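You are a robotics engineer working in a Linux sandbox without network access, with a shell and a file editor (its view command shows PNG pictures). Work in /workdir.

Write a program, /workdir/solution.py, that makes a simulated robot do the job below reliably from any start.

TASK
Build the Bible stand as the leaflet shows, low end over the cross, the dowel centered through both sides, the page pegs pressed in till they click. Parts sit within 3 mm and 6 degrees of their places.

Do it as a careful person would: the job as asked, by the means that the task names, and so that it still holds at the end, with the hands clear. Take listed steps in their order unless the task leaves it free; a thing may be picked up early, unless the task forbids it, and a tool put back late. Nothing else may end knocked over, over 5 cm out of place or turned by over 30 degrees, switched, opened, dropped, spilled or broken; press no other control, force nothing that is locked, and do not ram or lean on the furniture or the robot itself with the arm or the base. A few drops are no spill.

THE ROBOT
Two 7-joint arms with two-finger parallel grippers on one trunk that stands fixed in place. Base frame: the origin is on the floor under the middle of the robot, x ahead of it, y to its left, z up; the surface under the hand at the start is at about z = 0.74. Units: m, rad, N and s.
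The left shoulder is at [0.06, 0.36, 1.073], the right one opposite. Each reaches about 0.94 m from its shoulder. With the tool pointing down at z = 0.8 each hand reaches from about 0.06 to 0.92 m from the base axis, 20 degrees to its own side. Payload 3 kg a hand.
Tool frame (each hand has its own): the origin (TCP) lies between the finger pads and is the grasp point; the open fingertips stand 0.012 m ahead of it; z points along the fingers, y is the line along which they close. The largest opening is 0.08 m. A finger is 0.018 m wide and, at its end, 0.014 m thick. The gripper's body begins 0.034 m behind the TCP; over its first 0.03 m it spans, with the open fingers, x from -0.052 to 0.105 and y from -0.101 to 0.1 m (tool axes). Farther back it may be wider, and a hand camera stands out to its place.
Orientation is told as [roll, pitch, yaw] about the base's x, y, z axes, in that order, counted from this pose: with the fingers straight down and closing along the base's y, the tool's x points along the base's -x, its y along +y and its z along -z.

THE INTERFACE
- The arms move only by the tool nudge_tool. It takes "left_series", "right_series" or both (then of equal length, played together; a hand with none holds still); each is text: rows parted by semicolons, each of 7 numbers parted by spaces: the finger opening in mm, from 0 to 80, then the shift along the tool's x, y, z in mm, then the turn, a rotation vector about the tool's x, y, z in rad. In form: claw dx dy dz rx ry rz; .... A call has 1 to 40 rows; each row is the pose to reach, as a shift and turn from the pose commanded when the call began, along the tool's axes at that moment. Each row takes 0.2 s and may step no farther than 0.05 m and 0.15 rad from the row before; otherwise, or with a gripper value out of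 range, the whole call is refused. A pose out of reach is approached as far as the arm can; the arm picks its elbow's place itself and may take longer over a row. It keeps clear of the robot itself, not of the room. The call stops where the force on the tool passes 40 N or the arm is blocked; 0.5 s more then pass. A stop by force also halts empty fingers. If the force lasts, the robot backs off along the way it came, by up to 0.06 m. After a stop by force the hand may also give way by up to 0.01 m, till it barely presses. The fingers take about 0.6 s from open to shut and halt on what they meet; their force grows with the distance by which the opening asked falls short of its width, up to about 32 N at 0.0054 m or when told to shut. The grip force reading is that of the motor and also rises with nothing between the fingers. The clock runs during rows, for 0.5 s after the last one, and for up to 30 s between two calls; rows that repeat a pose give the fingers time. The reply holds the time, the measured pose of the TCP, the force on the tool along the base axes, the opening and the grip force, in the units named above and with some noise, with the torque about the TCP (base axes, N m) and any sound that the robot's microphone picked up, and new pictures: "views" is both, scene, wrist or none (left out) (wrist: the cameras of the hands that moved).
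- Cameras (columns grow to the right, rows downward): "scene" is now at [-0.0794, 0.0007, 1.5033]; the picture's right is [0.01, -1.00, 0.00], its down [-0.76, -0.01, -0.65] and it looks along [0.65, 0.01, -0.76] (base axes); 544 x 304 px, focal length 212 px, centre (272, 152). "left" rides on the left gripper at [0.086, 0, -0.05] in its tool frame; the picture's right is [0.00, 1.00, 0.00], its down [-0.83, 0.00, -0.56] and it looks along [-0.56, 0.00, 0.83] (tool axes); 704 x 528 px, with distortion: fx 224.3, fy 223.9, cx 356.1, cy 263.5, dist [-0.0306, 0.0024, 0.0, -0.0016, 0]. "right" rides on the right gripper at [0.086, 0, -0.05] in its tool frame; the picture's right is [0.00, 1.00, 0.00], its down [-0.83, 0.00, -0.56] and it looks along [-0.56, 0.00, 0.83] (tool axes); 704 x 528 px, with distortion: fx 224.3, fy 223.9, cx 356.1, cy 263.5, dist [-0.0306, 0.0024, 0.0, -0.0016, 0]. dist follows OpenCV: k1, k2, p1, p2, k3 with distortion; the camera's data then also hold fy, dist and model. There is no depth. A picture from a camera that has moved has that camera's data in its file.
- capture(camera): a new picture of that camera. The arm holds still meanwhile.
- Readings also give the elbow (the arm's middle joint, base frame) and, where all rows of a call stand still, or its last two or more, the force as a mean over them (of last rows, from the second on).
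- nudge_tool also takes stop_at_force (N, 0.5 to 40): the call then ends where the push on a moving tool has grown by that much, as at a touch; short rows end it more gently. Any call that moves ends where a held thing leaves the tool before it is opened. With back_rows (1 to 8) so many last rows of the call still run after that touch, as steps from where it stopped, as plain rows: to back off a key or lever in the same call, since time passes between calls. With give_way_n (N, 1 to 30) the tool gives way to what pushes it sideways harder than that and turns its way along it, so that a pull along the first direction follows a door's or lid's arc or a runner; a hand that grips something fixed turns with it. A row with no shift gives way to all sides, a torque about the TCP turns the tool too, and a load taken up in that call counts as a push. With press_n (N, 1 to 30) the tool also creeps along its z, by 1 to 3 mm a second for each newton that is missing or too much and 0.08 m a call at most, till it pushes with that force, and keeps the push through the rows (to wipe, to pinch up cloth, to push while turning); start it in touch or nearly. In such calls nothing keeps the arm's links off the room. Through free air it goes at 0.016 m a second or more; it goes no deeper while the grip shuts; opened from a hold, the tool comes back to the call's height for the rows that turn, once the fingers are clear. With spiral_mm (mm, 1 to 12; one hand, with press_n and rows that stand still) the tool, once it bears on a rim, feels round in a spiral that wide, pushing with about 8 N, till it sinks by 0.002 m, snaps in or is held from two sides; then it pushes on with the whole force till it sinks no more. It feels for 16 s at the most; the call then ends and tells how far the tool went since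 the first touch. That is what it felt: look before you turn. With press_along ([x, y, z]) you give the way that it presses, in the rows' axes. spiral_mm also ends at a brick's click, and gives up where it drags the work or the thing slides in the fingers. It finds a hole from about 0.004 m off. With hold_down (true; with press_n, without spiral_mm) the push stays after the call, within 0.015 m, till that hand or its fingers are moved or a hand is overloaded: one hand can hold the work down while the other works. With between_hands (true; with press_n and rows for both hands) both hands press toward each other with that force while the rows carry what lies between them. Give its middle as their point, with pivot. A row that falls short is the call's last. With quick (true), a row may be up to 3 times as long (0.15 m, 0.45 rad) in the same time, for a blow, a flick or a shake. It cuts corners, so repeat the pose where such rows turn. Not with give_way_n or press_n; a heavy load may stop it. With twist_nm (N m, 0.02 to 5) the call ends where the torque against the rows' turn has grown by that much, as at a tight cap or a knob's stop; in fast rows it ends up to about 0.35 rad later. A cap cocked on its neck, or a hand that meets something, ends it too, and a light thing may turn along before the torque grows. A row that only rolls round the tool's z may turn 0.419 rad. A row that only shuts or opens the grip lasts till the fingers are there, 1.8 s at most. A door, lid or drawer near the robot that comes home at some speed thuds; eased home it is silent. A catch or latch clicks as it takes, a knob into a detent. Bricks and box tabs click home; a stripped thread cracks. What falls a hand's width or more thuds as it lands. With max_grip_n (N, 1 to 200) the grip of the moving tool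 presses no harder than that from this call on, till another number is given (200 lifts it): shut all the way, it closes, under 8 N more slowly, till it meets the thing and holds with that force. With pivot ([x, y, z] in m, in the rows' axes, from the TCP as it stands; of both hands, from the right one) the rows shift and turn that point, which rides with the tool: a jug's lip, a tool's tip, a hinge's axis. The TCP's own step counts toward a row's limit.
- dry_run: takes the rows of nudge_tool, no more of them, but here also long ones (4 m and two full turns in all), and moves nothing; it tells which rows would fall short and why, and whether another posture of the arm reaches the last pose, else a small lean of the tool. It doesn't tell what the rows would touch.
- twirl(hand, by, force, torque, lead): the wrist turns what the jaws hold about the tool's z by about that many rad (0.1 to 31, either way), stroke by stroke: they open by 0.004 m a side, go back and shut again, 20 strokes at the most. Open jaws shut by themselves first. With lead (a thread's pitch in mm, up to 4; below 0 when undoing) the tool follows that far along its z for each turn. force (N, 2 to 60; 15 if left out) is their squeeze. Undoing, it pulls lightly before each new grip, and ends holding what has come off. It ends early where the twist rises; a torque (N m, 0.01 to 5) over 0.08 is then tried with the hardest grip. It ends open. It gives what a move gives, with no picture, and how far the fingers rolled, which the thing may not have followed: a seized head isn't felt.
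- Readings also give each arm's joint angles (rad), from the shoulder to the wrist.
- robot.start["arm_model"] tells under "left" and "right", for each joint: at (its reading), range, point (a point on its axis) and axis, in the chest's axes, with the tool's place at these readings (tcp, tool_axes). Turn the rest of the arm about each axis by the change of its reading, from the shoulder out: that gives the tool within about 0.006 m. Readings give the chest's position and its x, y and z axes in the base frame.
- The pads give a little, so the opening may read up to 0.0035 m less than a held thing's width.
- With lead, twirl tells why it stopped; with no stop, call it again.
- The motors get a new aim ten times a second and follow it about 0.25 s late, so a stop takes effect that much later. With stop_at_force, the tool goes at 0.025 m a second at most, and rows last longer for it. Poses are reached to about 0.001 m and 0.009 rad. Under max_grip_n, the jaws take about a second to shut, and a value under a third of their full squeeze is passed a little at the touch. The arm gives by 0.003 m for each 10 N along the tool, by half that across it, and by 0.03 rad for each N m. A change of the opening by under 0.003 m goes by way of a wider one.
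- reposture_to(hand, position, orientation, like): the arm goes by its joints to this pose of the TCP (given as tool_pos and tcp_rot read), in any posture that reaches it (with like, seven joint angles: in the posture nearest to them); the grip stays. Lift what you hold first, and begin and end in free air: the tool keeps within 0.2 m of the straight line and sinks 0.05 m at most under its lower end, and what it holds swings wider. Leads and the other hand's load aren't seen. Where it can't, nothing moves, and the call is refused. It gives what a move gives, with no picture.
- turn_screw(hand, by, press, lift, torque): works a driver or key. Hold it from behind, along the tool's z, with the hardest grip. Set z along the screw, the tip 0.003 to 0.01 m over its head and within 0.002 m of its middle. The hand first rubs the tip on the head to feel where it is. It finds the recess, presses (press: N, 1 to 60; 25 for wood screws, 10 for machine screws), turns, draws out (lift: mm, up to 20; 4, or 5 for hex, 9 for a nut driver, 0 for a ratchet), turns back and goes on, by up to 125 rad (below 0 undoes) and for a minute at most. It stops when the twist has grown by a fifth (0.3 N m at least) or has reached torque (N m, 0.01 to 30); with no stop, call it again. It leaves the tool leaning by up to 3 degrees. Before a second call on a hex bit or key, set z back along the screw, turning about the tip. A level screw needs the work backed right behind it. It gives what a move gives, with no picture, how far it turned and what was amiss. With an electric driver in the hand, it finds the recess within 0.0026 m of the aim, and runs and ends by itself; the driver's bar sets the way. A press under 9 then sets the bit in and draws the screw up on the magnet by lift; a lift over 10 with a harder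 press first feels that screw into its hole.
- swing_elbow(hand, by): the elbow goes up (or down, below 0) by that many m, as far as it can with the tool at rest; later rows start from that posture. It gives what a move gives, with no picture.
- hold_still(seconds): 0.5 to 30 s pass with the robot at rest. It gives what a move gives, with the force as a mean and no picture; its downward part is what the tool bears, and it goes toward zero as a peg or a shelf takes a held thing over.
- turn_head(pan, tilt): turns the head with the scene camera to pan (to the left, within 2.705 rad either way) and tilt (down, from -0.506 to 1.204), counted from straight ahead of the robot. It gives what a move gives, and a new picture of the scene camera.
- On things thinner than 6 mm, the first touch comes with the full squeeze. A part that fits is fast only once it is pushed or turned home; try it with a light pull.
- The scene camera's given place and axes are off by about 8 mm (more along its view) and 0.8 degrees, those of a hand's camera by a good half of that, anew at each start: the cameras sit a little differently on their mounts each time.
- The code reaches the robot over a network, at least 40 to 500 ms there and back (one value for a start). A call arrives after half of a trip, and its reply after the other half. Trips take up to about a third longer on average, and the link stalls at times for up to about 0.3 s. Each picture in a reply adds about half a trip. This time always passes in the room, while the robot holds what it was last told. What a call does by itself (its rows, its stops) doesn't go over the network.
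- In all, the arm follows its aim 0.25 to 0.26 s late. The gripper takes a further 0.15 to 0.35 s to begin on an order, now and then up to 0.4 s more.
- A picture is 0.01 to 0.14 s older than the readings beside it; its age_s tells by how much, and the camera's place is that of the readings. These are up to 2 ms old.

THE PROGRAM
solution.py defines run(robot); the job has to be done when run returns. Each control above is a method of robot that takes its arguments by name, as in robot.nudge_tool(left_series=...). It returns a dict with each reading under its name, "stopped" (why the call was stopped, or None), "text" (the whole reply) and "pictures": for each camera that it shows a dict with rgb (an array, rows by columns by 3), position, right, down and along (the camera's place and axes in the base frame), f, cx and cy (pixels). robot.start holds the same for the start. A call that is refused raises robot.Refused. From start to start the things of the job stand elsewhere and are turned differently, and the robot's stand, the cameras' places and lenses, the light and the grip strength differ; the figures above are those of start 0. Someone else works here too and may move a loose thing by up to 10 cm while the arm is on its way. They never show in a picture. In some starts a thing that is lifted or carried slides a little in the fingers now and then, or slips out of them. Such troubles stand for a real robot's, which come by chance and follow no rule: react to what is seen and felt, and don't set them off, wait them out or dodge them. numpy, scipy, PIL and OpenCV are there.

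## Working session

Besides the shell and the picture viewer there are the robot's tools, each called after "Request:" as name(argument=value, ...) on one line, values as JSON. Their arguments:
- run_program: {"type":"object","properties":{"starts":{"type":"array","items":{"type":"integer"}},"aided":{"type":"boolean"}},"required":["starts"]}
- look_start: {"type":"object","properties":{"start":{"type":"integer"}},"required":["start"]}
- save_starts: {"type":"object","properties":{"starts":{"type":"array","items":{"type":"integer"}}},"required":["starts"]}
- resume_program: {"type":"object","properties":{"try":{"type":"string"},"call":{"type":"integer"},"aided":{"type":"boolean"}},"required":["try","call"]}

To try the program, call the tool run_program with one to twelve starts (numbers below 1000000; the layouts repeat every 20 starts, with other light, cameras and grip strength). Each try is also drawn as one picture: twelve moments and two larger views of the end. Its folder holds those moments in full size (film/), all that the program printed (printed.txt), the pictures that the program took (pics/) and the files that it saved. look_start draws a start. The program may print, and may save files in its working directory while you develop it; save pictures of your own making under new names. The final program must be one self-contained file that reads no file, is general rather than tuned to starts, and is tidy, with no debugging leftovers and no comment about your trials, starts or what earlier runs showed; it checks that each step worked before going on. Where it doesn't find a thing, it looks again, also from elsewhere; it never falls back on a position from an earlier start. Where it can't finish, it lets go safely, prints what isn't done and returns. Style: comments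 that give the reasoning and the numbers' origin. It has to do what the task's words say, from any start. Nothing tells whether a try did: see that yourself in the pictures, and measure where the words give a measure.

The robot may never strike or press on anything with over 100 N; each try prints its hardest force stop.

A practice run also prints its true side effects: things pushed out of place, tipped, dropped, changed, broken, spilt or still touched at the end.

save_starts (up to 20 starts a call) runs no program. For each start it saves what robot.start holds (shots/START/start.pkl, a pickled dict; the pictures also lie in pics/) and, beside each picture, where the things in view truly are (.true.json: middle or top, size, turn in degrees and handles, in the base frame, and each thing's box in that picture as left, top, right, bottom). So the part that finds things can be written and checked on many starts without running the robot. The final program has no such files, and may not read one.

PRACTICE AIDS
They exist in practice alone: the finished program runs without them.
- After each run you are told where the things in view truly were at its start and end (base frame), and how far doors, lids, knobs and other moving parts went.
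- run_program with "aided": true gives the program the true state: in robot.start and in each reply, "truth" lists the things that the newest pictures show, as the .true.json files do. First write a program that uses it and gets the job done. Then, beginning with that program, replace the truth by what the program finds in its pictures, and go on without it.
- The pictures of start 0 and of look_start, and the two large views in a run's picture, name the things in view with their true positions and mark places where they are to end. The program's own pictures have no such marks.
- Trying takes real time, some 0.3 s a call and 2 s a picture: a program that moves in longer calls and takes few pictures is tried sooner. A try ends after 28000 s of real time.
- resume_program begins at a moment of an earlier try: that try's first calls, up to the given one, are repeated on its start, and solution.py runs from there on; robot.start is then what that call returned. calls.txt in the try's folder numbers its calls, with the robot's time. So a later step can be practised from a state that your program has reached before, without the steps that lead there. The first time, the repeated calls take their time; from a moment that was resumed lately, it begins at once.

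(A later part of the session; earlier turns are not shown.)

View /workdir/dev/a.png

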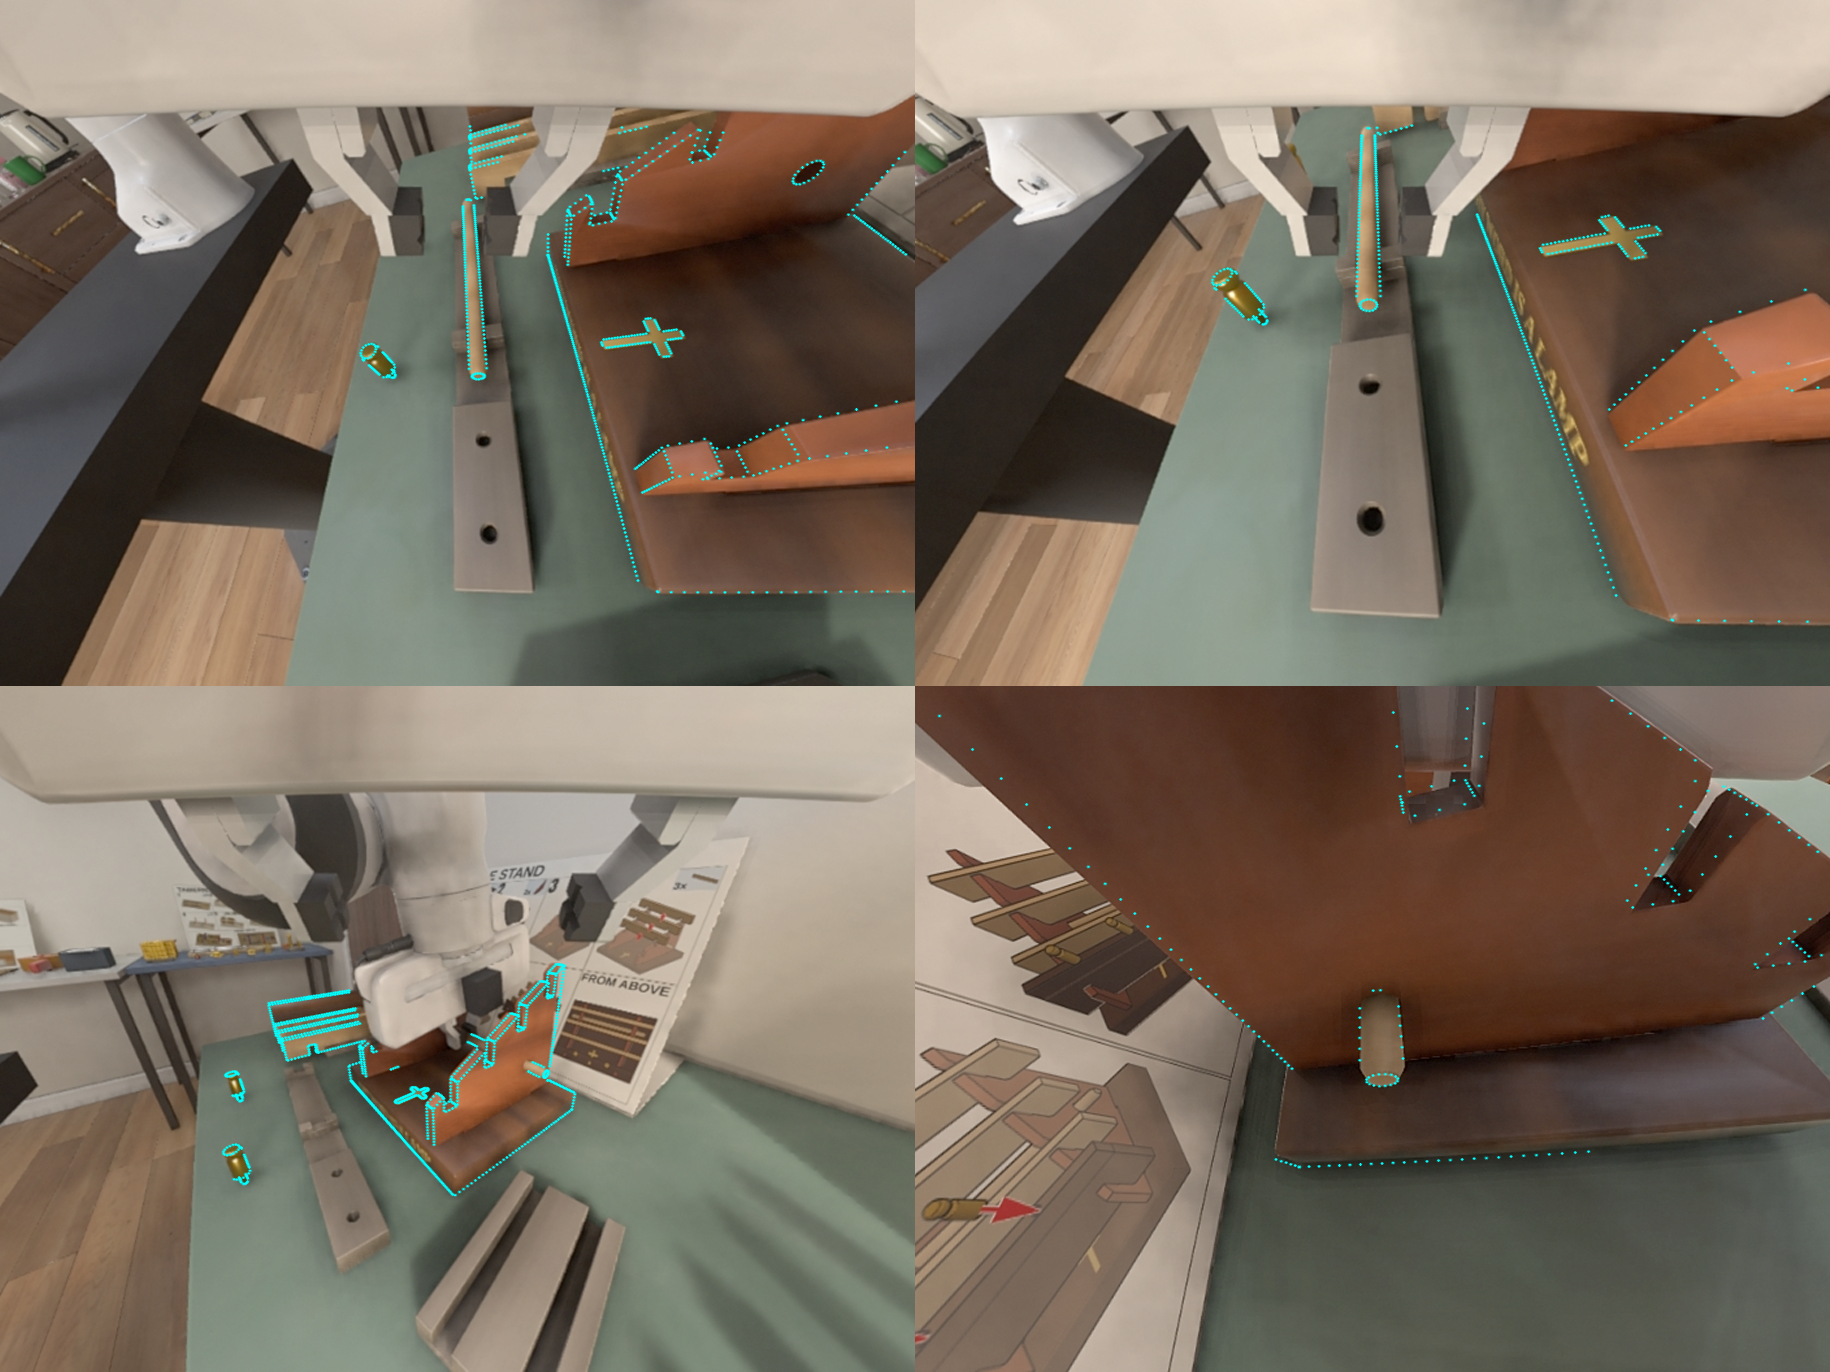

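```bash
cd /workdir && grep -n "dowel" /tmp/g_task_old.py | head -30; grep -h "pick.*dowel" runs/01[12]_start*/printed.txt | cut -c1-200; grep -n -A14 "pick.*dowel" runs/011_start0/printed.txt | cut -c1-200; cat shots/0/pics/*scene.true.json | head -c 3000
```

```text
29:          Seat("dowel", DOWEL, HOLE, turn(X, -90 * DEG))] +
219:    def mount_dowel(self, seat):
220:        dowel, = self.world.loose(DOWEL)
226:            """At the end that lies toward -z of T; leaning outward by `tilt`, and about the dowel toward the robot by `roll`."""
232:            """The dowel on the holes' line with its middle at y."""
236:            return apply(inv(line(0)), dowel.pose[:3, 3])[2] / MM
242:            """A dowel may turn about itself, so its own x axis is chosen to give the hand this roll."""
249:            """Into the side at y, till the dowel's middle is at `end`."""
262:            raise Trouble("the dowel does not go into its hole")
264:        options = [(abs(roll) / 6 + abs(tilt) / 3 + 3 * (flip > 0), arm, end_grasp(dowel.pose @ turn(X, flip), 78, tilt, roll), 22)
266:        self.take(dowel, options, 0.03)
274:        dowel.pose = line(reached())
275:        grasp = end_grasp(dowel.pose, 82, 27, 12)
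277:        self.grab(arm, dowel, grasp, 0)
292:            dowel.pose = line(0)
294:            self.world.locate([dowel], views, dowel.pose, spread(0.4, 0.4, 3, 0.3, 0.3))
295:            self.note("push", dowel, seat)
299:        dowel.seat = seat
331:        {SIDE: self.mount_side, DOWEL: self.mount_dowel, RAIL: self.mount_bar, LEDGE: self.mount_bar, PEG: self.mount_peg}[seat.shape](seat)
{"time_s": 0.0, "things": [{"name": "stand plinth", "centre": [0.636, -0.007, 0.751], "size": [0.2, 0.16, 0.022], "yaw": -89.0, "tilt": 0, "foot_top_z": [0.74, 0.762], "box": [251, 127, 294, 154]}, {"name": "sloped stand side", "centre": [0.553, -0.158, 0.815], "size": [0.009, 0.15, 0.14], "yaw": -76.0, "tilt": 0, "foot_top_z": [0.745, 0.884], "box": [299, 120, 313, 164]}, {"name": "sloped stand side", "centre": [0.562, -0.195, 0.815], "size": [0.009, 0.15, 0.14], "yaw": -76.0, "tilt": 0, "foot_top_z": [0.745, 0.884], "box": [307, 119, 321, 163]}, {"name": "notched rail", "centre": [0.602, 0.19, 0.76], "size": [0.2, 0.009, 0.03], "yaw": -1.0, "tilt": 0, "foot_top_z": [0.745, 0.775], "box": [226, 128, 235, 163]}, {"name": "notched rail", "centre": [0.603, 0.224, 0.76], "size": [0.2, 0.009, 0.03], "yaw": -1.0, "tilt": 0, "foot_top_z": [0.745, 0.775], "box": [218, 128, 228, 163]}, {"name": "notched rail", "centre": [0.603, 0.258, 0.76], "size": [0.2, 0.009, 0.03], "yaw": -1.0, "tilt": 0, "foot_top_z": [0.745, 0.775], "box": [211, 128, 222, 163]}, {"name": "book ledge", "centre": [0.604, 0.292, 0.772], "size": [0.2, 0.012, 0.054], "yaw": -1.0, "tilt": 0, "foot_top_z": [0.745, 0.799], "box": [201, 124, 215, 163]}, {"name": "long dowel", "centre": [0.497, 0.074, 0.757], "size": [0.18, 0.01, 0.01], "yaw": -89.0, "tilt": 0, "foot_top_z": [0.752, 0.762], "box": [234, 161, 274, 164]}, {"name":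 "page peg", "centre": [0.437, 0.0, 0.757], "size": [0.012, 0.012, 0.035], "yaw": -53.0, "tilt": 0, "foot_top_z": [0.74, 0.775]}, {"name": "page peg", "centre": [0.442, 0.129, 0.757], "size": [0.012, 0.012, 0.035], "yaw": 55.0, "tilt": 0, "foot_top_z": [0.74, 0.775]}, {"name": "side holder", "centre": [0.558, -0.177, 0.748], "size": [0.11, 0.07, 0.017], "yaw": 14.0, "tilt": 0, "foot_top_z": [0.74, 0.757], "box": [298, 144, 317, 164]}, {"name": "orange highlighter barrel", "centre": [0.565, -0.383, 0.783], "size": [0.022, 0.022, 0.086], "yaw": -78.0, "tilt": 0, "foot_top_z": [0.74, 0.826], "box": [350, 138, 360, 154]}, {"name": "green highlighter barrel", "centre": [0.507, -0.383, 0.783], "size": [0.022, 0.022, 0.086], "yaw": -99.0, "tilt": 0, "foot_top_z": [0.74, 0.826], "box": [353, 148, 364, 164]}, {"name": "rail holder", "centre": [0.603, 0.241, 0.746], "size": [0.1, 0.134, 0.013], "yaw": -1.0, "tilt": 0, "foot_top_z": [0.74, 0.753], "box": [209, 138, 236, 155]}, {"name": "purple highlighter barrel", "centre": [0.623, -0.383, 0.783], "size": [0.022, 0.022, 0.086], "yaw": -84.0, "tilt": 0, "foot_top_z": [0.74, 0.826], "box": [347, 129, 357, 145]}, {"name": "blue highlighter barrel", "centre": [0.681, -0.383, 0.783], "size": [0.022, 0.022, 0.086], "yaw": -87.0, "tilt": 0, "foot_top_z": [0.74, 0.826], "box": [344, 121, 353, 136]}]}
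```

```bash
cd /workdir && grep -n "==\|>>>" runs/014_start3/log.txt | cut -c1-200; sed -n '/== dowel/,/== low rail/p' runs/014_start3/log.txt | grep -v "truth err" | cut -c1-200 | head -120
```

```text
1:== survey  (call 2, t=6) wall 3 cpu 1
14:== right side  (call 32, t=58) wall 79 cpu 28
34:== left side  (call 58, t=121) wall 139 cpu 30
54:== dowel  (call 86, t=170) wall 198 cpu 32
80:>>> At the dowel: the left arm does not reach where it should.
82:== survey  (call 133, t=268) wall 299 cpu 38
95:== dowel  (call 163, t=319) wall 365 cpu 58
181:>>> At the dowel: the dowel does not go into its hole.
183:== survey  (call 244, t=458) wall 521 cpu 68
196:== low rail  (call 274, t=509) wall 589 cpu 91
218:== middle rail  (call 304, t=584) wall 663 cpu 97
240:== top rail  (call 333, t=650) wall 729 cpu 109
247:>>> At the top rail: the fingers touched something on their way to the rail.
248:== survey  (call 344, t=683) wall 756 cpu 116
261:== top rail  (call 374, t=734) wall 823 cpu 136
268:>>> At the top rail: the fingers touched something on their way to the rail.
269:== survey  (call 383, t=776) wall 851 cpu 142
282:== top rail  (call 413, t=828) wall 917 cpu 163
304:== ledge  (call 446, t=907) wall 995 cpu 171
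326:== right peg  (call 481, t=970) wall 1069 cpu 176
350:== left peg  (call 517, t=1031) wall 1136 cpu 180
379:== survey  (call 553, t=1102) wall 1224 cpu 185
392:>>> The stand is built.
393:>>> GOOD 1.0 0.1 0.6 1.0 1.1 1.3 0.5 1.2 1.2 t=1153 wall 1282 cpu 203 pics 201
== dowel  (call 86, t=170) wall 198 cpu 32
  pick 2.0s right dowel tcp [398.8  -78.25 760.73] ypr [82.   -9.7   6.96] held at [ -3.94   0.   -80.69] cost 3.3 open 22 crowd 0.0
  locate #91 dowel+0 v[31] sup 0.85/0.85 n 136 x [0.12 0.51 0.01] [ 0.01 -0.    0.04] seat [ -1.63 195.22  78.74] [10.28 -1.02 18.79]
  locate #93 dowel+0 v[31, 32] sup 0.85/0.85 n 270 x [ 0.04 -0.02 -0.04] [ 0.03 -0.    0.02] seat [ -1.58 195.19  78.72] [10.25 -1.05 18.78]
    settle #95 calls=2 miss [-0.54  0.17 -0.38] [-2.28  0.98  1.25]
    slide #96 right asked [ -2.36   5.33 -28.97] went [ -1.9   5.9 -29.2] stop False F [ 0.28 -0.3   0.21] w 21.7
    settle #97 calls=1 miss [ 0.46 -0.03 -0.33] [-0.61 -0.77 -0.95]
    fingers #98 right 0 w 9.1 F [0.28 0.26 2.52]
    slide #99 right asked [ 0.  0. 30.] went [-0.4 -0.7 30. ] stop False F [-0.05 -0.04  0.08] w 9.1
    carried #101 right at 0.90
  locate #106 plinth+2 v[33, 34, 35] sup 0.70/0.70 n 1670 x [ 0.51 -0.78  0.  ] [ 0.   -0.   -0.07] at [568.52 -67.27 762.  ] [-0.   -0.    3.56]
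  locate #106 dowel+0 v[33, 34, 35] sup 0.83/0.83/0.83 n 273 x [ 0.17 -0.14 -0.86] [ 0.   -0.76 -0.05] seat [  -1.82   -0.53 -173.97] [ 0.23 -0.83 -0.03]
    settle #109 calls=3 miss [ 0.32 -0.19  0.13] [-1.    2.81 -0.92]
    slide #110 right asked [-0.61 10.19  0.  ] went [-1.4  9.6 -0.7] stop False F [0.03 0.07 0.  ] w 9.1
  locate #114 plinth+2 v[36, 37, 38] sup 0.71/0.71 n 1649 x [-0.29  0.05  0.  ] [ 0.  -0.   0.1] at [568.23 -67.24 762.  ] [-0.   -0.    3.66]
  locate #114 dowel+0 v[36, 37, 38] sup 0.85/0.85/0.85 n 248 x [-0.76 -0.05 -0.55] [ 0.02 -0.13  0.08] seat [  -0.55    0.16 -151.85] [0.01 0.03 0.05]
    settle #115 calls=1 miss [-0.19 -0.12  0.34] [-0.74  0.49  0.35]
    slide #116 right asked [-3.39 60.01 -0.34] went [-2.9 61.8  0.4] stop False F [ 0.22 -0.32 -0.01] w 9.1
  locate #120 plinth+2 v[39, 40, 41] sup 0.70/0.70 n 1634 x [ 0.69 -0.2  -0.  ] [ 0.   -0.    0.02] at [568.93 -67.39 762.  ] [-0.   -0.    3.68]
  locate #120 dowel+0 v[39, 40, 41] sup 0.84/0.85/0.85 n 223 x [ 1.1   0.14 -0.07] [ 0.   -0.19  0.06] seat [ -0.89   0.12 -91.  ] [ 0.16 -0.14  0.05]
    settle #121 calls=1 miss [-0.27 -0.43 -0.49] [-0.45 -2.44  2.85]
    slide #122 right asked [-2.49 45.35  0.49] went [-2.1 44.4  1.1] stop False F [-0.21  0.03 -0.34] w 9.1
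  locate #126 plinth+2 v[42, 43, 44] sup 0.69/0.69 n 1670 x [ 0.15  0.11 -0.  ] [ 0.   -0.   -0.06] at [569.07 -67.28 762.  ] [-0.   -0.    3.62]
  locate #126 dowel+0 v[42, 43, 44] sup 0.85/0.84/0.84 n 176 x [ 0.02  0.08 -0.02] [-0.04 -0.1  -0.21] seat [ -0.9   -0.25 -47.09] [-0.06 -0.25  0.05]
      #127 t=251.0 nud left hand out of reach, approached as far as the arm can: row 7 (row 7: the arm would meet the other arm; short by 0.012 m and 0.07 rad)
      #128 t=251.9 nud left hand out of reach, approached as far as the arm can: row 1 (row 1: the arm would meet the other arm; short by 0.036 m and 0.07 rad)
>>> At the dowel: the left arm does not reach where it should.
    fingers #131 right 19 w 19.0 F [ 0.16 -0.1  -0.13]
== survey  (call 133, t=268) wall 299 cpu 38
  review [('plinth', '0.80', True), ('side', '0.69', True), ('side', '0.68', True)]
  find_all v45-58 12s missing {}
== dowel  (call 163, t=319) wall 365 cpu 58
  pick 0.4s right dowel tcp [ 610.27 -191.25  808.04] ypr [ 97.13  -1.53 -24.93] held at [ -3.94   0.   -80.69] cost 3.3 open 22 crowd 0.0
  locate #166 dowel+0 v[59] sup 0.86/0.86 n 58 x [-0.17  0.14 -0.  ] [-0.    0.    0.05] seat [  2.05   0.43 -46.91] [ -2.61   7.1  -13.27]
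  locate #168 dowel+0 v[59, 60] sup 0.75/0.75 n 116 x [-0.24 -0.01 -0.19] [ 0.05  0.   -0.04] seat [  2.19   0.71 -46.91] [ -2.55   7.06 -13.27]
    settle #168 calls=0 miss [-0.51 -0.24  1.04] [ 2.66 -0.43 -4.97]
    slide #169 right asked [ 12.97   2.56 -28.23] went [ 13.1   3.1 -28.1] stop False F [-0.45 -0.1   0.23] w 21.2
    settle #170 calls=1 miss [0.03 0.54 0.13] [ 0.66 -0.43 -4.97]
    fingers #171 right 0 w 8.6 F [ 0.04  0.06 -0.06]
      #174 t=359.1 nud left hand out of reach, approached as far as the arm can: row 9 (row 9: the arm would meet the other arm; short by 0.014 m and 0.105 rad)
  locate #176 plinth+2 v[61, 62, 63] sup 0.70/0.70 n 1691 x [-0.21 -0.09  0.  ] [ 0.    0.   -0.14] at [568.36 -67.03 762.  ] [-0.   0.   3.4]
  locate #176 dowel+0 v[61, 62, 63] sup 0.91/0.91/0.91 n 163 x [ 0.97 -0.04  0.27] [0.02 0.13 0.12] seat [  2.67   0.14 -47.06] [ -2.86   7.1  -13.38]
    settle #180 calls=3 miss [-0.57  0.03 -0.21] [ 3.23 -0.59 -0.68]
    slide #181 left asked [  7.05  -3.61 -28.86] went [  8.3  -3.8 -29.1] stop False F [-0.15  0.01 -0.1 ] w 21.7
    settle #182 calls=1 miss [ 0.35  0.11 -0.24] [ 3.23 -0.59 -0.68]
    fingers #183 left 0 w 8.8 F [-0.66  0.1  -0.17]
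    fingers #184 right 19 w 18.6 F [-0.05  0.03 -0.14]
  locate #189 plinth+2 v[64, 65] sup 0.64/0.64 n 600 x [-0.3   0.27 -0.  ] [-0.   -0.    0.17] at [568.04 -66.77 762.  ] [-0.    0.    3.56]
  locate #189 dowel+0 v[64, 65] sup 0.65/0.66/0.67 n 61 x [ 0.06  0.01 -1.4 ] [-0.    0.29 -0.02] seat [  2.07  -0.22 -47.14] [-1.04  7.29  0.06]
    settle #192 calls=3 miss [ 0.02 -0.62  0.15] [ 1.42  1.48 -3.14]
      #193 t=399.5 nud stopped in row 8 (left hand): touch
    slide #193 left asked [-0.65 10.6   0.  ] went [-0.2  7.4 -0.1] stop True F [1.  0.8 0.7] w 8.8
  locate #195 plinth+2 v[66, 67] sup 0.55/0.55 n 613 x [ 0.18  0.21 -0.  ] [0.   0.   0.14] at [568.21 -66.55 762.  ] [-0.   0.   3.7]
  locate #195 dowel+0 v[66, 67] sup 0.62/0.62/0.61 n 61 x [ 0.32  0.01 -0.01] [-0.   -0.51 -0.05] seat [ -0.19  -0.33 -25.18] [-0.11  0.22  0.14]
    settle #195 calls=0 miss [0.24 0.02 0.05] [ 2.42 -3.81 -1.84]
      #196 t=401.9 nud stopped in row 3 (left hand): touch
    slide #196 left asked [-0.49  4.09 -0.05] went [-0.5  0.4 -0.2] stop True F [-0.2  0.   0. ] w 8.8
  locate #198 plinth+2 v[68, 69] sup 0.64/0.64 n 587 x [ 0.06 -0.11 -0.  ] [ 0.    0.   -0.14] at [568.28 -66.66 762.  ] [-0.    0.    3.56]
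  locate #198 dowel+0 v[68, 69] sup 0.71/0.70/0.70 n 62 x [ 0.32  0.01 -0.01] [-0.   -0.03 -0.01] seat [ -0.2    0.06 -24.19] [-0.32  0.32  0.14]
    settle #199 calls=1 miss [-0.1   0.09 -0.04] [ 0.4  -0.2   2.76]
    slide #200 left asked [-0.08  3.02  0.04] went [0.  2.6 0.1] stop False F [-0.47 -0.18 -0.22] w 8.8
  locate #202 plinth+2 v[70, 71] sup 0.62/0.62 n 619 x [ 0.    0.12 -0.  ] [0.   0.   0.03] at [568.27 -66.55 762.  ] [-0.   0.   3.6]
  locate #202 dowel+0 v[70, 71] sup 0.69/0.72/0.69 n 61 x [ 0.01  0.01 -0.01] [-0.   -0.05 -0.01] seat [ -0.17  -0.16 -21.62] [0.02 0.15 0.02]
    fingers #203 left 19 w 18.6 F [-0.07  0.01  0.14]
    settle #206 calls=2 miss [-0.06  0.18  0.48] [ 1.44 -0.59  0.5 ]
    slide #207 left asked [  6.29   0.11 -29.83] went [  5.7  -0.3 -29.5] stop False F [-0.26  0.14 -0.01] w 22.0
    settle #209 calls=2 miss [ 0.41 -0.41  0.13] [ 1.44 -0.59  0.5 ]
    fingers #210 left 0 w 8.6 F [-0.25 -0.08  0.19]
  locate #212 plinth+2 v[72, 73] sup 0.64/0.64 n 663 x [ 0.19 -0.42 -0.  ] [-0.    0.   -0.03] at [568.49 -66.95 762.  ] [-0.    0.    3.57]
  locate #212 dowel+0 v[72, 73] sup 0.73/0.73/0.73 n 45 x [-0.02  0.    0.25] [-0.    0.36  0.01] seat [ -0.12  -0.35 -21.66] [ 0.05 -0.06  0.08]
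    settle #212 calls=0 miss [0.34 0.02 0.21] [1.45 1.01 0.81]
      #213 t=422.8 nud stopped in row 5 (left hand): touch
    slide #213 left asked [-1.62 21.6  -0.21] went [-1.  12.4 -0.2] stop True F [-0.1  1.1  1.5] w 8.6
  locate #215 plinth+2 v[74, 75] sup 0.60/0.60 n 611 x [ 0.09 -0.19 -0.  ] [ 0.    0.   -0.18] at [568.6  -67.13 762.  ] [-0.    0.    3.39]
  locate #215 dowel+0 v[74, 75] sup 0.70/0.70/0.71 n 64 x [-0.32 -0.08  0.15] [ 0.01 -0.23  0.06] seat [ 0.06  0.13 -9.2 ] [-0.06  0.13  0.09]
    settle #215 calls=0 miss [-0.12  0.   -0.14] [ 1.53 -2.34 -0.97]
      #216 t=425.3 nud stopped in row 3 (left hand): touch
    slide #216 left asked [-0.4   9.18  0.14] went [-0.4  2.4  0. ] stop True F [-0.7  0.5 -0.7] w 8.6
  locate #218 plinth+2 v[76, 77] sup 0.64/0.64 n 631 x [-0.01  0.24 -0.  ] [-0.    0.    0.05] at [568.57 -66.89 762.  ] [-0.    0.    3.43]
  locate #218 dowel+0 v[76, 77] sup 0.73/0.73/0.73 n 65 x [ 0.02  0.14 -0.13] [-0.01 -0.13  0.17] seat [-0.13  0.31 -7.05] [0.18 0.16 0.08]
    settle #218 calls=0 miss [-0.24 -0.    0.01] [ 1.36 -2.81  3.14]
      #219 t=427.4 nud stopped in row 2 (left hand): touch
    slide #219 left asked [-0.17  7.04 -0.01] went [ 0.1  0.  -0.1] stop True F [0.  1.  0.4] w 8.6
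  locate #221 plinth+2 v[78, 79] sup 0.66/0.66 n 605 x [ 0.02  0.02 -0.  ] [-0.    0.    0.03] at [568.59 -66.87 762.  ] [-0.    0.    3.46]
  locate #221 dowel+0 v[78, 79] sup 0.72/0.73/0.73 n 65 x [ 0.08 -0.07  0.07] [ 0.01  0.11 -0.02] seat [ 0.06  0.3  -7.02] [0.15 0.16 0.08]
    settle #221 calls=0 miss [-0.2   0.   -0.17] [ 1.46 -2.87  2.66]
      #222 t=429.8 nud stopped in row 2 (left hand): touch
    slide #222 left asked [-0.21  7.01  0.17] went [0. 0. 0.] stop True F [-0.3  0.1  0.2] w 8.6
  locate #224 plinth+2 v[80, 81] sup 0.65/0.65 n 606 x [ 0.02 -0.1  -0.  ] [-0.    0.   -0.03] at [568.61 -66.97 762.  ] [-0.    0.    3.43]
  locate #224 dowel+0 v[80, 81] sup 0.73/0.72/0.73 n 65 x [-0.07  0.   -0.04] [-0.   -0.19  0.01] seat [-0.01  0.3  -6.97] [0.14 0.23 0.08]
    settle #224 calls=0 miss [-0.21  0.01 -0.13] [ 1.45 -4.09  2.46]
      #225 t=432.1 nud stopped in row 2 (left hand): touch
    slide #225 left asked [-0.18  6.95  0.13] went [0.  0.4 0. ] stop True F [0.8 1.1 0.6] w 8.6
  locate #227 plinth+2 v[82, 83] sup 0.65/0.65 n 604 x [-0.04  0.05 -0.  ] [-0.    0.   -0.02] at [568.57 -66.92 762.  ] [-0.    0.    3.41]
  locate #227 dowel+0 v[82, 83] sup 0.73/0.73/0.73 n 65 x [-0.02 -0.   -0.02] [0.   0.1  0.06] seat [-0.03  0.26 -6.62] [0.15 0.24 0.08]
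    settle #227 calls=0 miss [-0.17  0.01 -0.11] [ 1.46 -4.15  2.68]
      #228 t=434.3 nud stopped in row 2 (left hand): touch
    slide #228 left asked [-0.2   6.6   0.11] went [ 0.2 -0.3  0. ] stop True F [-0.4  0.9  0.2] w 8.6
  locate #230 plinth+2 v[84, 85] sup 0.66/0.65 n 605 x [ 0.02  0.04 -0.  ] [-0.  0.  0.] at [568.58 -66.88 762.  ] [-0.    0.    3.42]
  locate #230 dowel+0 v[84, 85] sup 0.74/0.74/0.73 n 65 x [ 0.15 -0.   -0.03] [ 0.   -0.13 -0.03] seat [-0.03  0.1  -6.84] [0.15 0.26 0.08]
    settle #230 calls=0 miss [-0.02  0.02 -0.08] [ 1.46 -4.47  2.67]
      #231 t=436.4 nud stopped in row 1 (left hand): touch
    slide #231 left asked [-0.37  6.81  0.08] went [ 0.  -0.3  0.1] stop True F [-0.1 -0.4  0.7] w 8.6
  locate #233 plinth+2 v[86, 87] sup 0.65/0.64 n 604 x [-0.28 -0.04  0.  ] [-0.    0.    0.11] at [568.3  -66.94 762.  ] [-0.    0.    3.53]
  locate #233 dowel+0 v[86, 87] sup 0.72/0.73/0.72 n 65 x [ 0.07 -0.25  0.  ] [ 0.02  0.18 -0.16] seat [ 0.    0.01 -7.16] [0.09 0.1  0.1 ]
    settle #233 calls=0 miss [ 0.05  0.01 -0.03] [ 1.78 -1.78  1.63]
      #234 t=438.8 nud stopped in row 2 (left hand): touch
    slide #234 left asked [-0.47  7.14  0.03] went [ 0.   0.1 -0.1] stop True F [-0.8  0.5  1.9] w 8.6
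  locate #236 plinth+2 v[88, 89] sup 0.65/0.66 n 615 x [ 0.18 -0.03 -0.  ] [-0.    0.   -0.11] at [568.49 -66.96 762.  ] [-0.    0.    3.42]
  locate #236 dowel+0 v[88, 89] sup 0.74/0.74/0.74 n 65 x [ 0.04  0.1  -0.03] [-0.01 -0.1   0.12] seat [-0.01  0.15 -6.93] [0.12 0.18 0.09]
    settle #236 calls=0 miss [-0.08  0.01 -0.08] [ 1.65 -3.08  2.01]
      #237 t=441.1 nud stopped in row 3 (left hand): touch
    slide #237 left asked [-0.31  6.91  0.08] went [-0.2  2.8  0.1] stop True F [ 0.8 -0.2  0.1] w 8.6
  locate #239 plinth+2 v[90, 91] sup 0.67/0.67 n 630 x [-0.22 -0.13  0.  ] [-0.    0.    0.13] at [568.28 -67.1  762.  ] [-0.    0.    3.55]
  locate #239 dowel+0 v[90, 91] sup 0.70/0.70/0.71 n 67 x [-0.24 -0.23  0.  ] [ 0.02  0.07 -0.12] seat [-0.04  0.13 -4.33] [0.12 0.13 0.11]
    settle #239 calls=0 miss [-0.07  0.   -0.03] [ 1.95 -2.35  2.01]
    slide #240 left asked [-0.18  4.32  0.03] went [0.  3.4 0. ] stop False F [-0.05  0.05  0.1 ] w 8.6
>>> At the dowel: the dowel does not go into its hole.
    fingers #242 left 19 w 18.7 F [ 0.04  0.03 -0.07]
== survey  (call 244, t=458) wall 521 cpu 68
```

```bash
cd /workdir && sed -n 219,300p /tmp/g_task_old.py; ls runs/012_start1; grep -n -i "dowel" runs/012_start1/printed.txt | cut -c1-220 | head -40
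```

```text
    def mount_dowel(self, seat):
        dowel, = self.world.loose(DOWEL)
        arm = self.right
        front = ((-250, 20, 180), (36, -30, 33))
        above = ((-90, 150, 290), (36, 20, 33))

        def end_grasp(T, reach, tilt, roll):
            """At the end that lies toward -z of T; leaning outward by `tilt`, and about the dowel toward the robot by `roll`."""
            axis = T[:3, 2]
            along = hand_pose(apply(T, -reach * MM * Z), heading(axis), -np.arcsin(axis[2]))
            return along @ turn(X, roll * DEG) @ turn(Y, -tilt * DEG) @ shift(z=-GROOVE)

        def line(y):
            """The dowel on the holes' line with its middle at y."""
            return self.place_of(seat) @ shift(z=y * MM)

        def reached():
            return apply(inv(line(0)), dowel.pose[:3, 3])[2] / MM

        def tool(y):
            return line(y) @ inv(arm.grip)

        def roll_to(roll):
            """A dowel may turn about itself, so its own x axis is chosen to give the hand this roll."""
            axis = arm.grip[:3, 2]
            hand = end_grasp(line(0), 0, 0, roll)
            hand = hand @ swing(axis, -X)
            arm.grip = pose(arm.grip[:3, 3], (inv(hand) @ line(0))[:3, :3])

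        def thread(y, end, spots, own):
            """Into the side at y, till the dowel's middle is at `end`."""
            start = y - 4.5 - 90
            for _ in range(5):
                self.watch(arm, spots, own)
                self.note("look", arm, seat)
                if reached() > end - 2.5:
                    return
                if reached() < start + 3:
                    arm.settle(tool(start - 2), apply(arm.grip, 60 * MM * Z), line(0)[:3, 2], 0.5 * MM)
                    if arm.slide(line(0)[:3, 2] * (start + 7 - reached()) * MM, 1.5 * MM, 4):
                        continue
                if reached() < end - 2:
                    arm.slide(tool(end)[:3, 3] - arm.tool[:3, 3], 4 * MM, 4)
            raise Trouble("the dowel does not go into its hole")

        options = [(abs(roll) / 6 + abs(tilt) / 3 + 3 * (flip > 0), arm, end_grasp(dowel.pose @ turn(X, flip), 78, tilt, roll), 22)
                   for flip in (0, np.pi) for tilt in (0, -10, 10, -20, 20) for roll in (0, -8, 8, -15, 15, -22, 22)]
        self.take(dowel, options, 0.03)
        if arm.grip[0, 2] > 0:
            arm.grip = arm.grip @ turn(X, np.pi)
        roll_to(12)
        arm.travel(tool(-SLOT_Y - 105), HIGH)
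        thread(-SLOT_Y, -SLOT_Y, [front], True)
        arm.part = None
        arm.fingers(22)
        dowel.pose = line(reached())
        grasp = end_grasp(dowel.pose, 82, 27, 12)
        arm.move(grasp)
        self.grab(arm, dowel, grasp, 0)
        roll_to(12)
        arm.slide(tool(-36)[:3, 3] - arm.tool[:3, 3], 4 * MM, 4)
        thread(SLOT_Y, -22.5, [front, above], False)
        arm.part = None
        arm.fingers(22)

        def pusher(y):
            return end_grasp(line(y), 90, 29, 12) @ shift(9 * MM, 0, GROOVE - 11.5 * MM)

        arm.move(pusher(reached() - 8))
        arm.fingers(0)
        for _ in range(4):
            arm.settle(pusher(reached() - 4), way=line(0)[:3, 2], tolerance=0.7 * MM)
            arm.slide(pusher(-0.5)[:3, 3] - arm.tool[:3, 3], 3 * MM, 3)
            dowel.pose = line(0)
            views = self.watch(arm, [front], own=False)
            self.world.locate([dowel], views, dowel.pose, spread(0.4, 0.4, 3, 0.3, 0.3))
            self.note("push", dowel, seat)
            if reached() > -1.2:
                break
        arm.move(pusher(-15))
        dowel.seat = seat

calls.txt
film
film.png
pics
printed.txt
solution.py
state_0032.pkl
state_0054.pkl
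state_0079.pkl
state_0122.pkl
state_0149.pkl
state_0179.pkl
state_0215.pkl
state_0245.pkl
state_0292.pkl
state_0335.pkl
v_001.pkl
v_002.pkl
v_003.pkl
v_004.pkl
v_005.pkl
v_006.pkl
v_007.pkl
v_008.pkl
v_009.pkl
v_010.pkl
v_011.pkl
v_012.pkl
v_013.pkl
v_014.pkl
v_015.pkl
v_016.pkl
v_017.pkl
v_018.pkl
v_019.pkl
v_020.pkl
v_021.pkl
v_022.pkl
v_023.pkl
v_024.pkl
v_025.pkl
v_026.pkl
v_027.pkl
v_028.pkl
v_029.pkl
v_030.pkl
v_031.pkl
v_032.pkl
v_033.pkl
v_034.pkl
v_035.pkl
v_036.pkl
v_037.pkl
v_038.pkl
v_039.pkl
v_040.pkl
v_041.pkl
v_042.pkl
v_043.pkl
v_044.pkl
v_045.pkl
v_046.pkl
v_047.pkl
v_048.pkl
v_049.pkl
v_050.pkl
v_051.pkl
v_052.pkl
v_053.pkl
v_054.pkl
v_055.pkl
v_056.pkl
v_057.pkl
v_058.pkl
v_059.pkl
v_060.pkl
v_061.pkl
v_062.pkl
v_063.pkl
v_064.pkl
v_065.pkl
v_066.pkl
v_067.pkl
v_068.pkl
v_069.pkl
v_070.pkl
v_071.pkl
v_072.pkl
v_073.pkl
v_074.pkl
v_075.pkl
v_076.pkl
v_077.pkl
v_078.pkl
v_079.pkl
v_080.pkl
v_081.pkl
v_082.pkl
v_083.pkl
v_084.pkl
v_085.pkl
v_086.pkl
v_087.pkl
v_088.pkl
v_089.pkl
v_090.pkl
v_091.pkl
10:  locate #32 dowel+0 vmany sup 0.60 n 1454 x [-0.15 -0.25  0.  ] [0.   0.   0.12] at [394.85  69.75 756.5 ] [-90.    -0.     4.12]
53:== dowel  (call 79, t=144) wall 223 cpu 20 {'nudge_tool': '51 124s real 144s robot', 'capture': '28 46s real 0s robot'}
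55:  locate #82 dowel+0 v[29] sup 0.77/0.77 n 136 x [ 0.75 -0.02 -0.05] [0.   0.   0.02] at [395.62  69.76 756.45] [-90.     0.     4.12]
56:  locate #84 dowel+0 v[29, 30] sup 0.80/0.80 n 270 x [-0.03  0.21 -0.04] [ 0.01  0.   -0.01] at [395.59  69.97 756.41] [-89.99   0.     4.11]
62:  locate #95 dowel+0 v[31, 32] sup 0.81/0.81 n 183 x [ 0.5  -0.06  0.63] [0.   0.09 0.04] at [ 620.15 -169.33  793.28] [-90.07   0.19   1.1 ]
68:  locate #100 dowel+0 v[33, 34] sup 0.82/0.83 n 128 x [-0.66 -0.41 -0.56] [0.03 0.21 0.04] at [617.54 -62.48 795.3 ] [-90.15   0.16   1.02]
75:  locate #109 dowel+0 v[35, 36] sup 0.83/0.84 n 157 x [0.41 0.1  0.3 ] [-0.04 -0.21 -0.07] at [617.16 -36.2  795.19] [-89.8   -0.27   1.  ]
80:  locate #115 dowel+0 v[37, 38] sup 0.84/0.84 n 145 x [-0.07 -0.09 -0.14] [0.07 0.17 0.13] at [617.11 -22.7  794.47] [-89.93  -0.27   0.94]
87:  locate #121 dowel+0 v[39] sup 0.83 n 90 x [ 0.04 -0.08  0.23] [ 0.06  0.03 -0.  ] at [616.53   0.73 794.78] [-89.94   0.     1.07]
```

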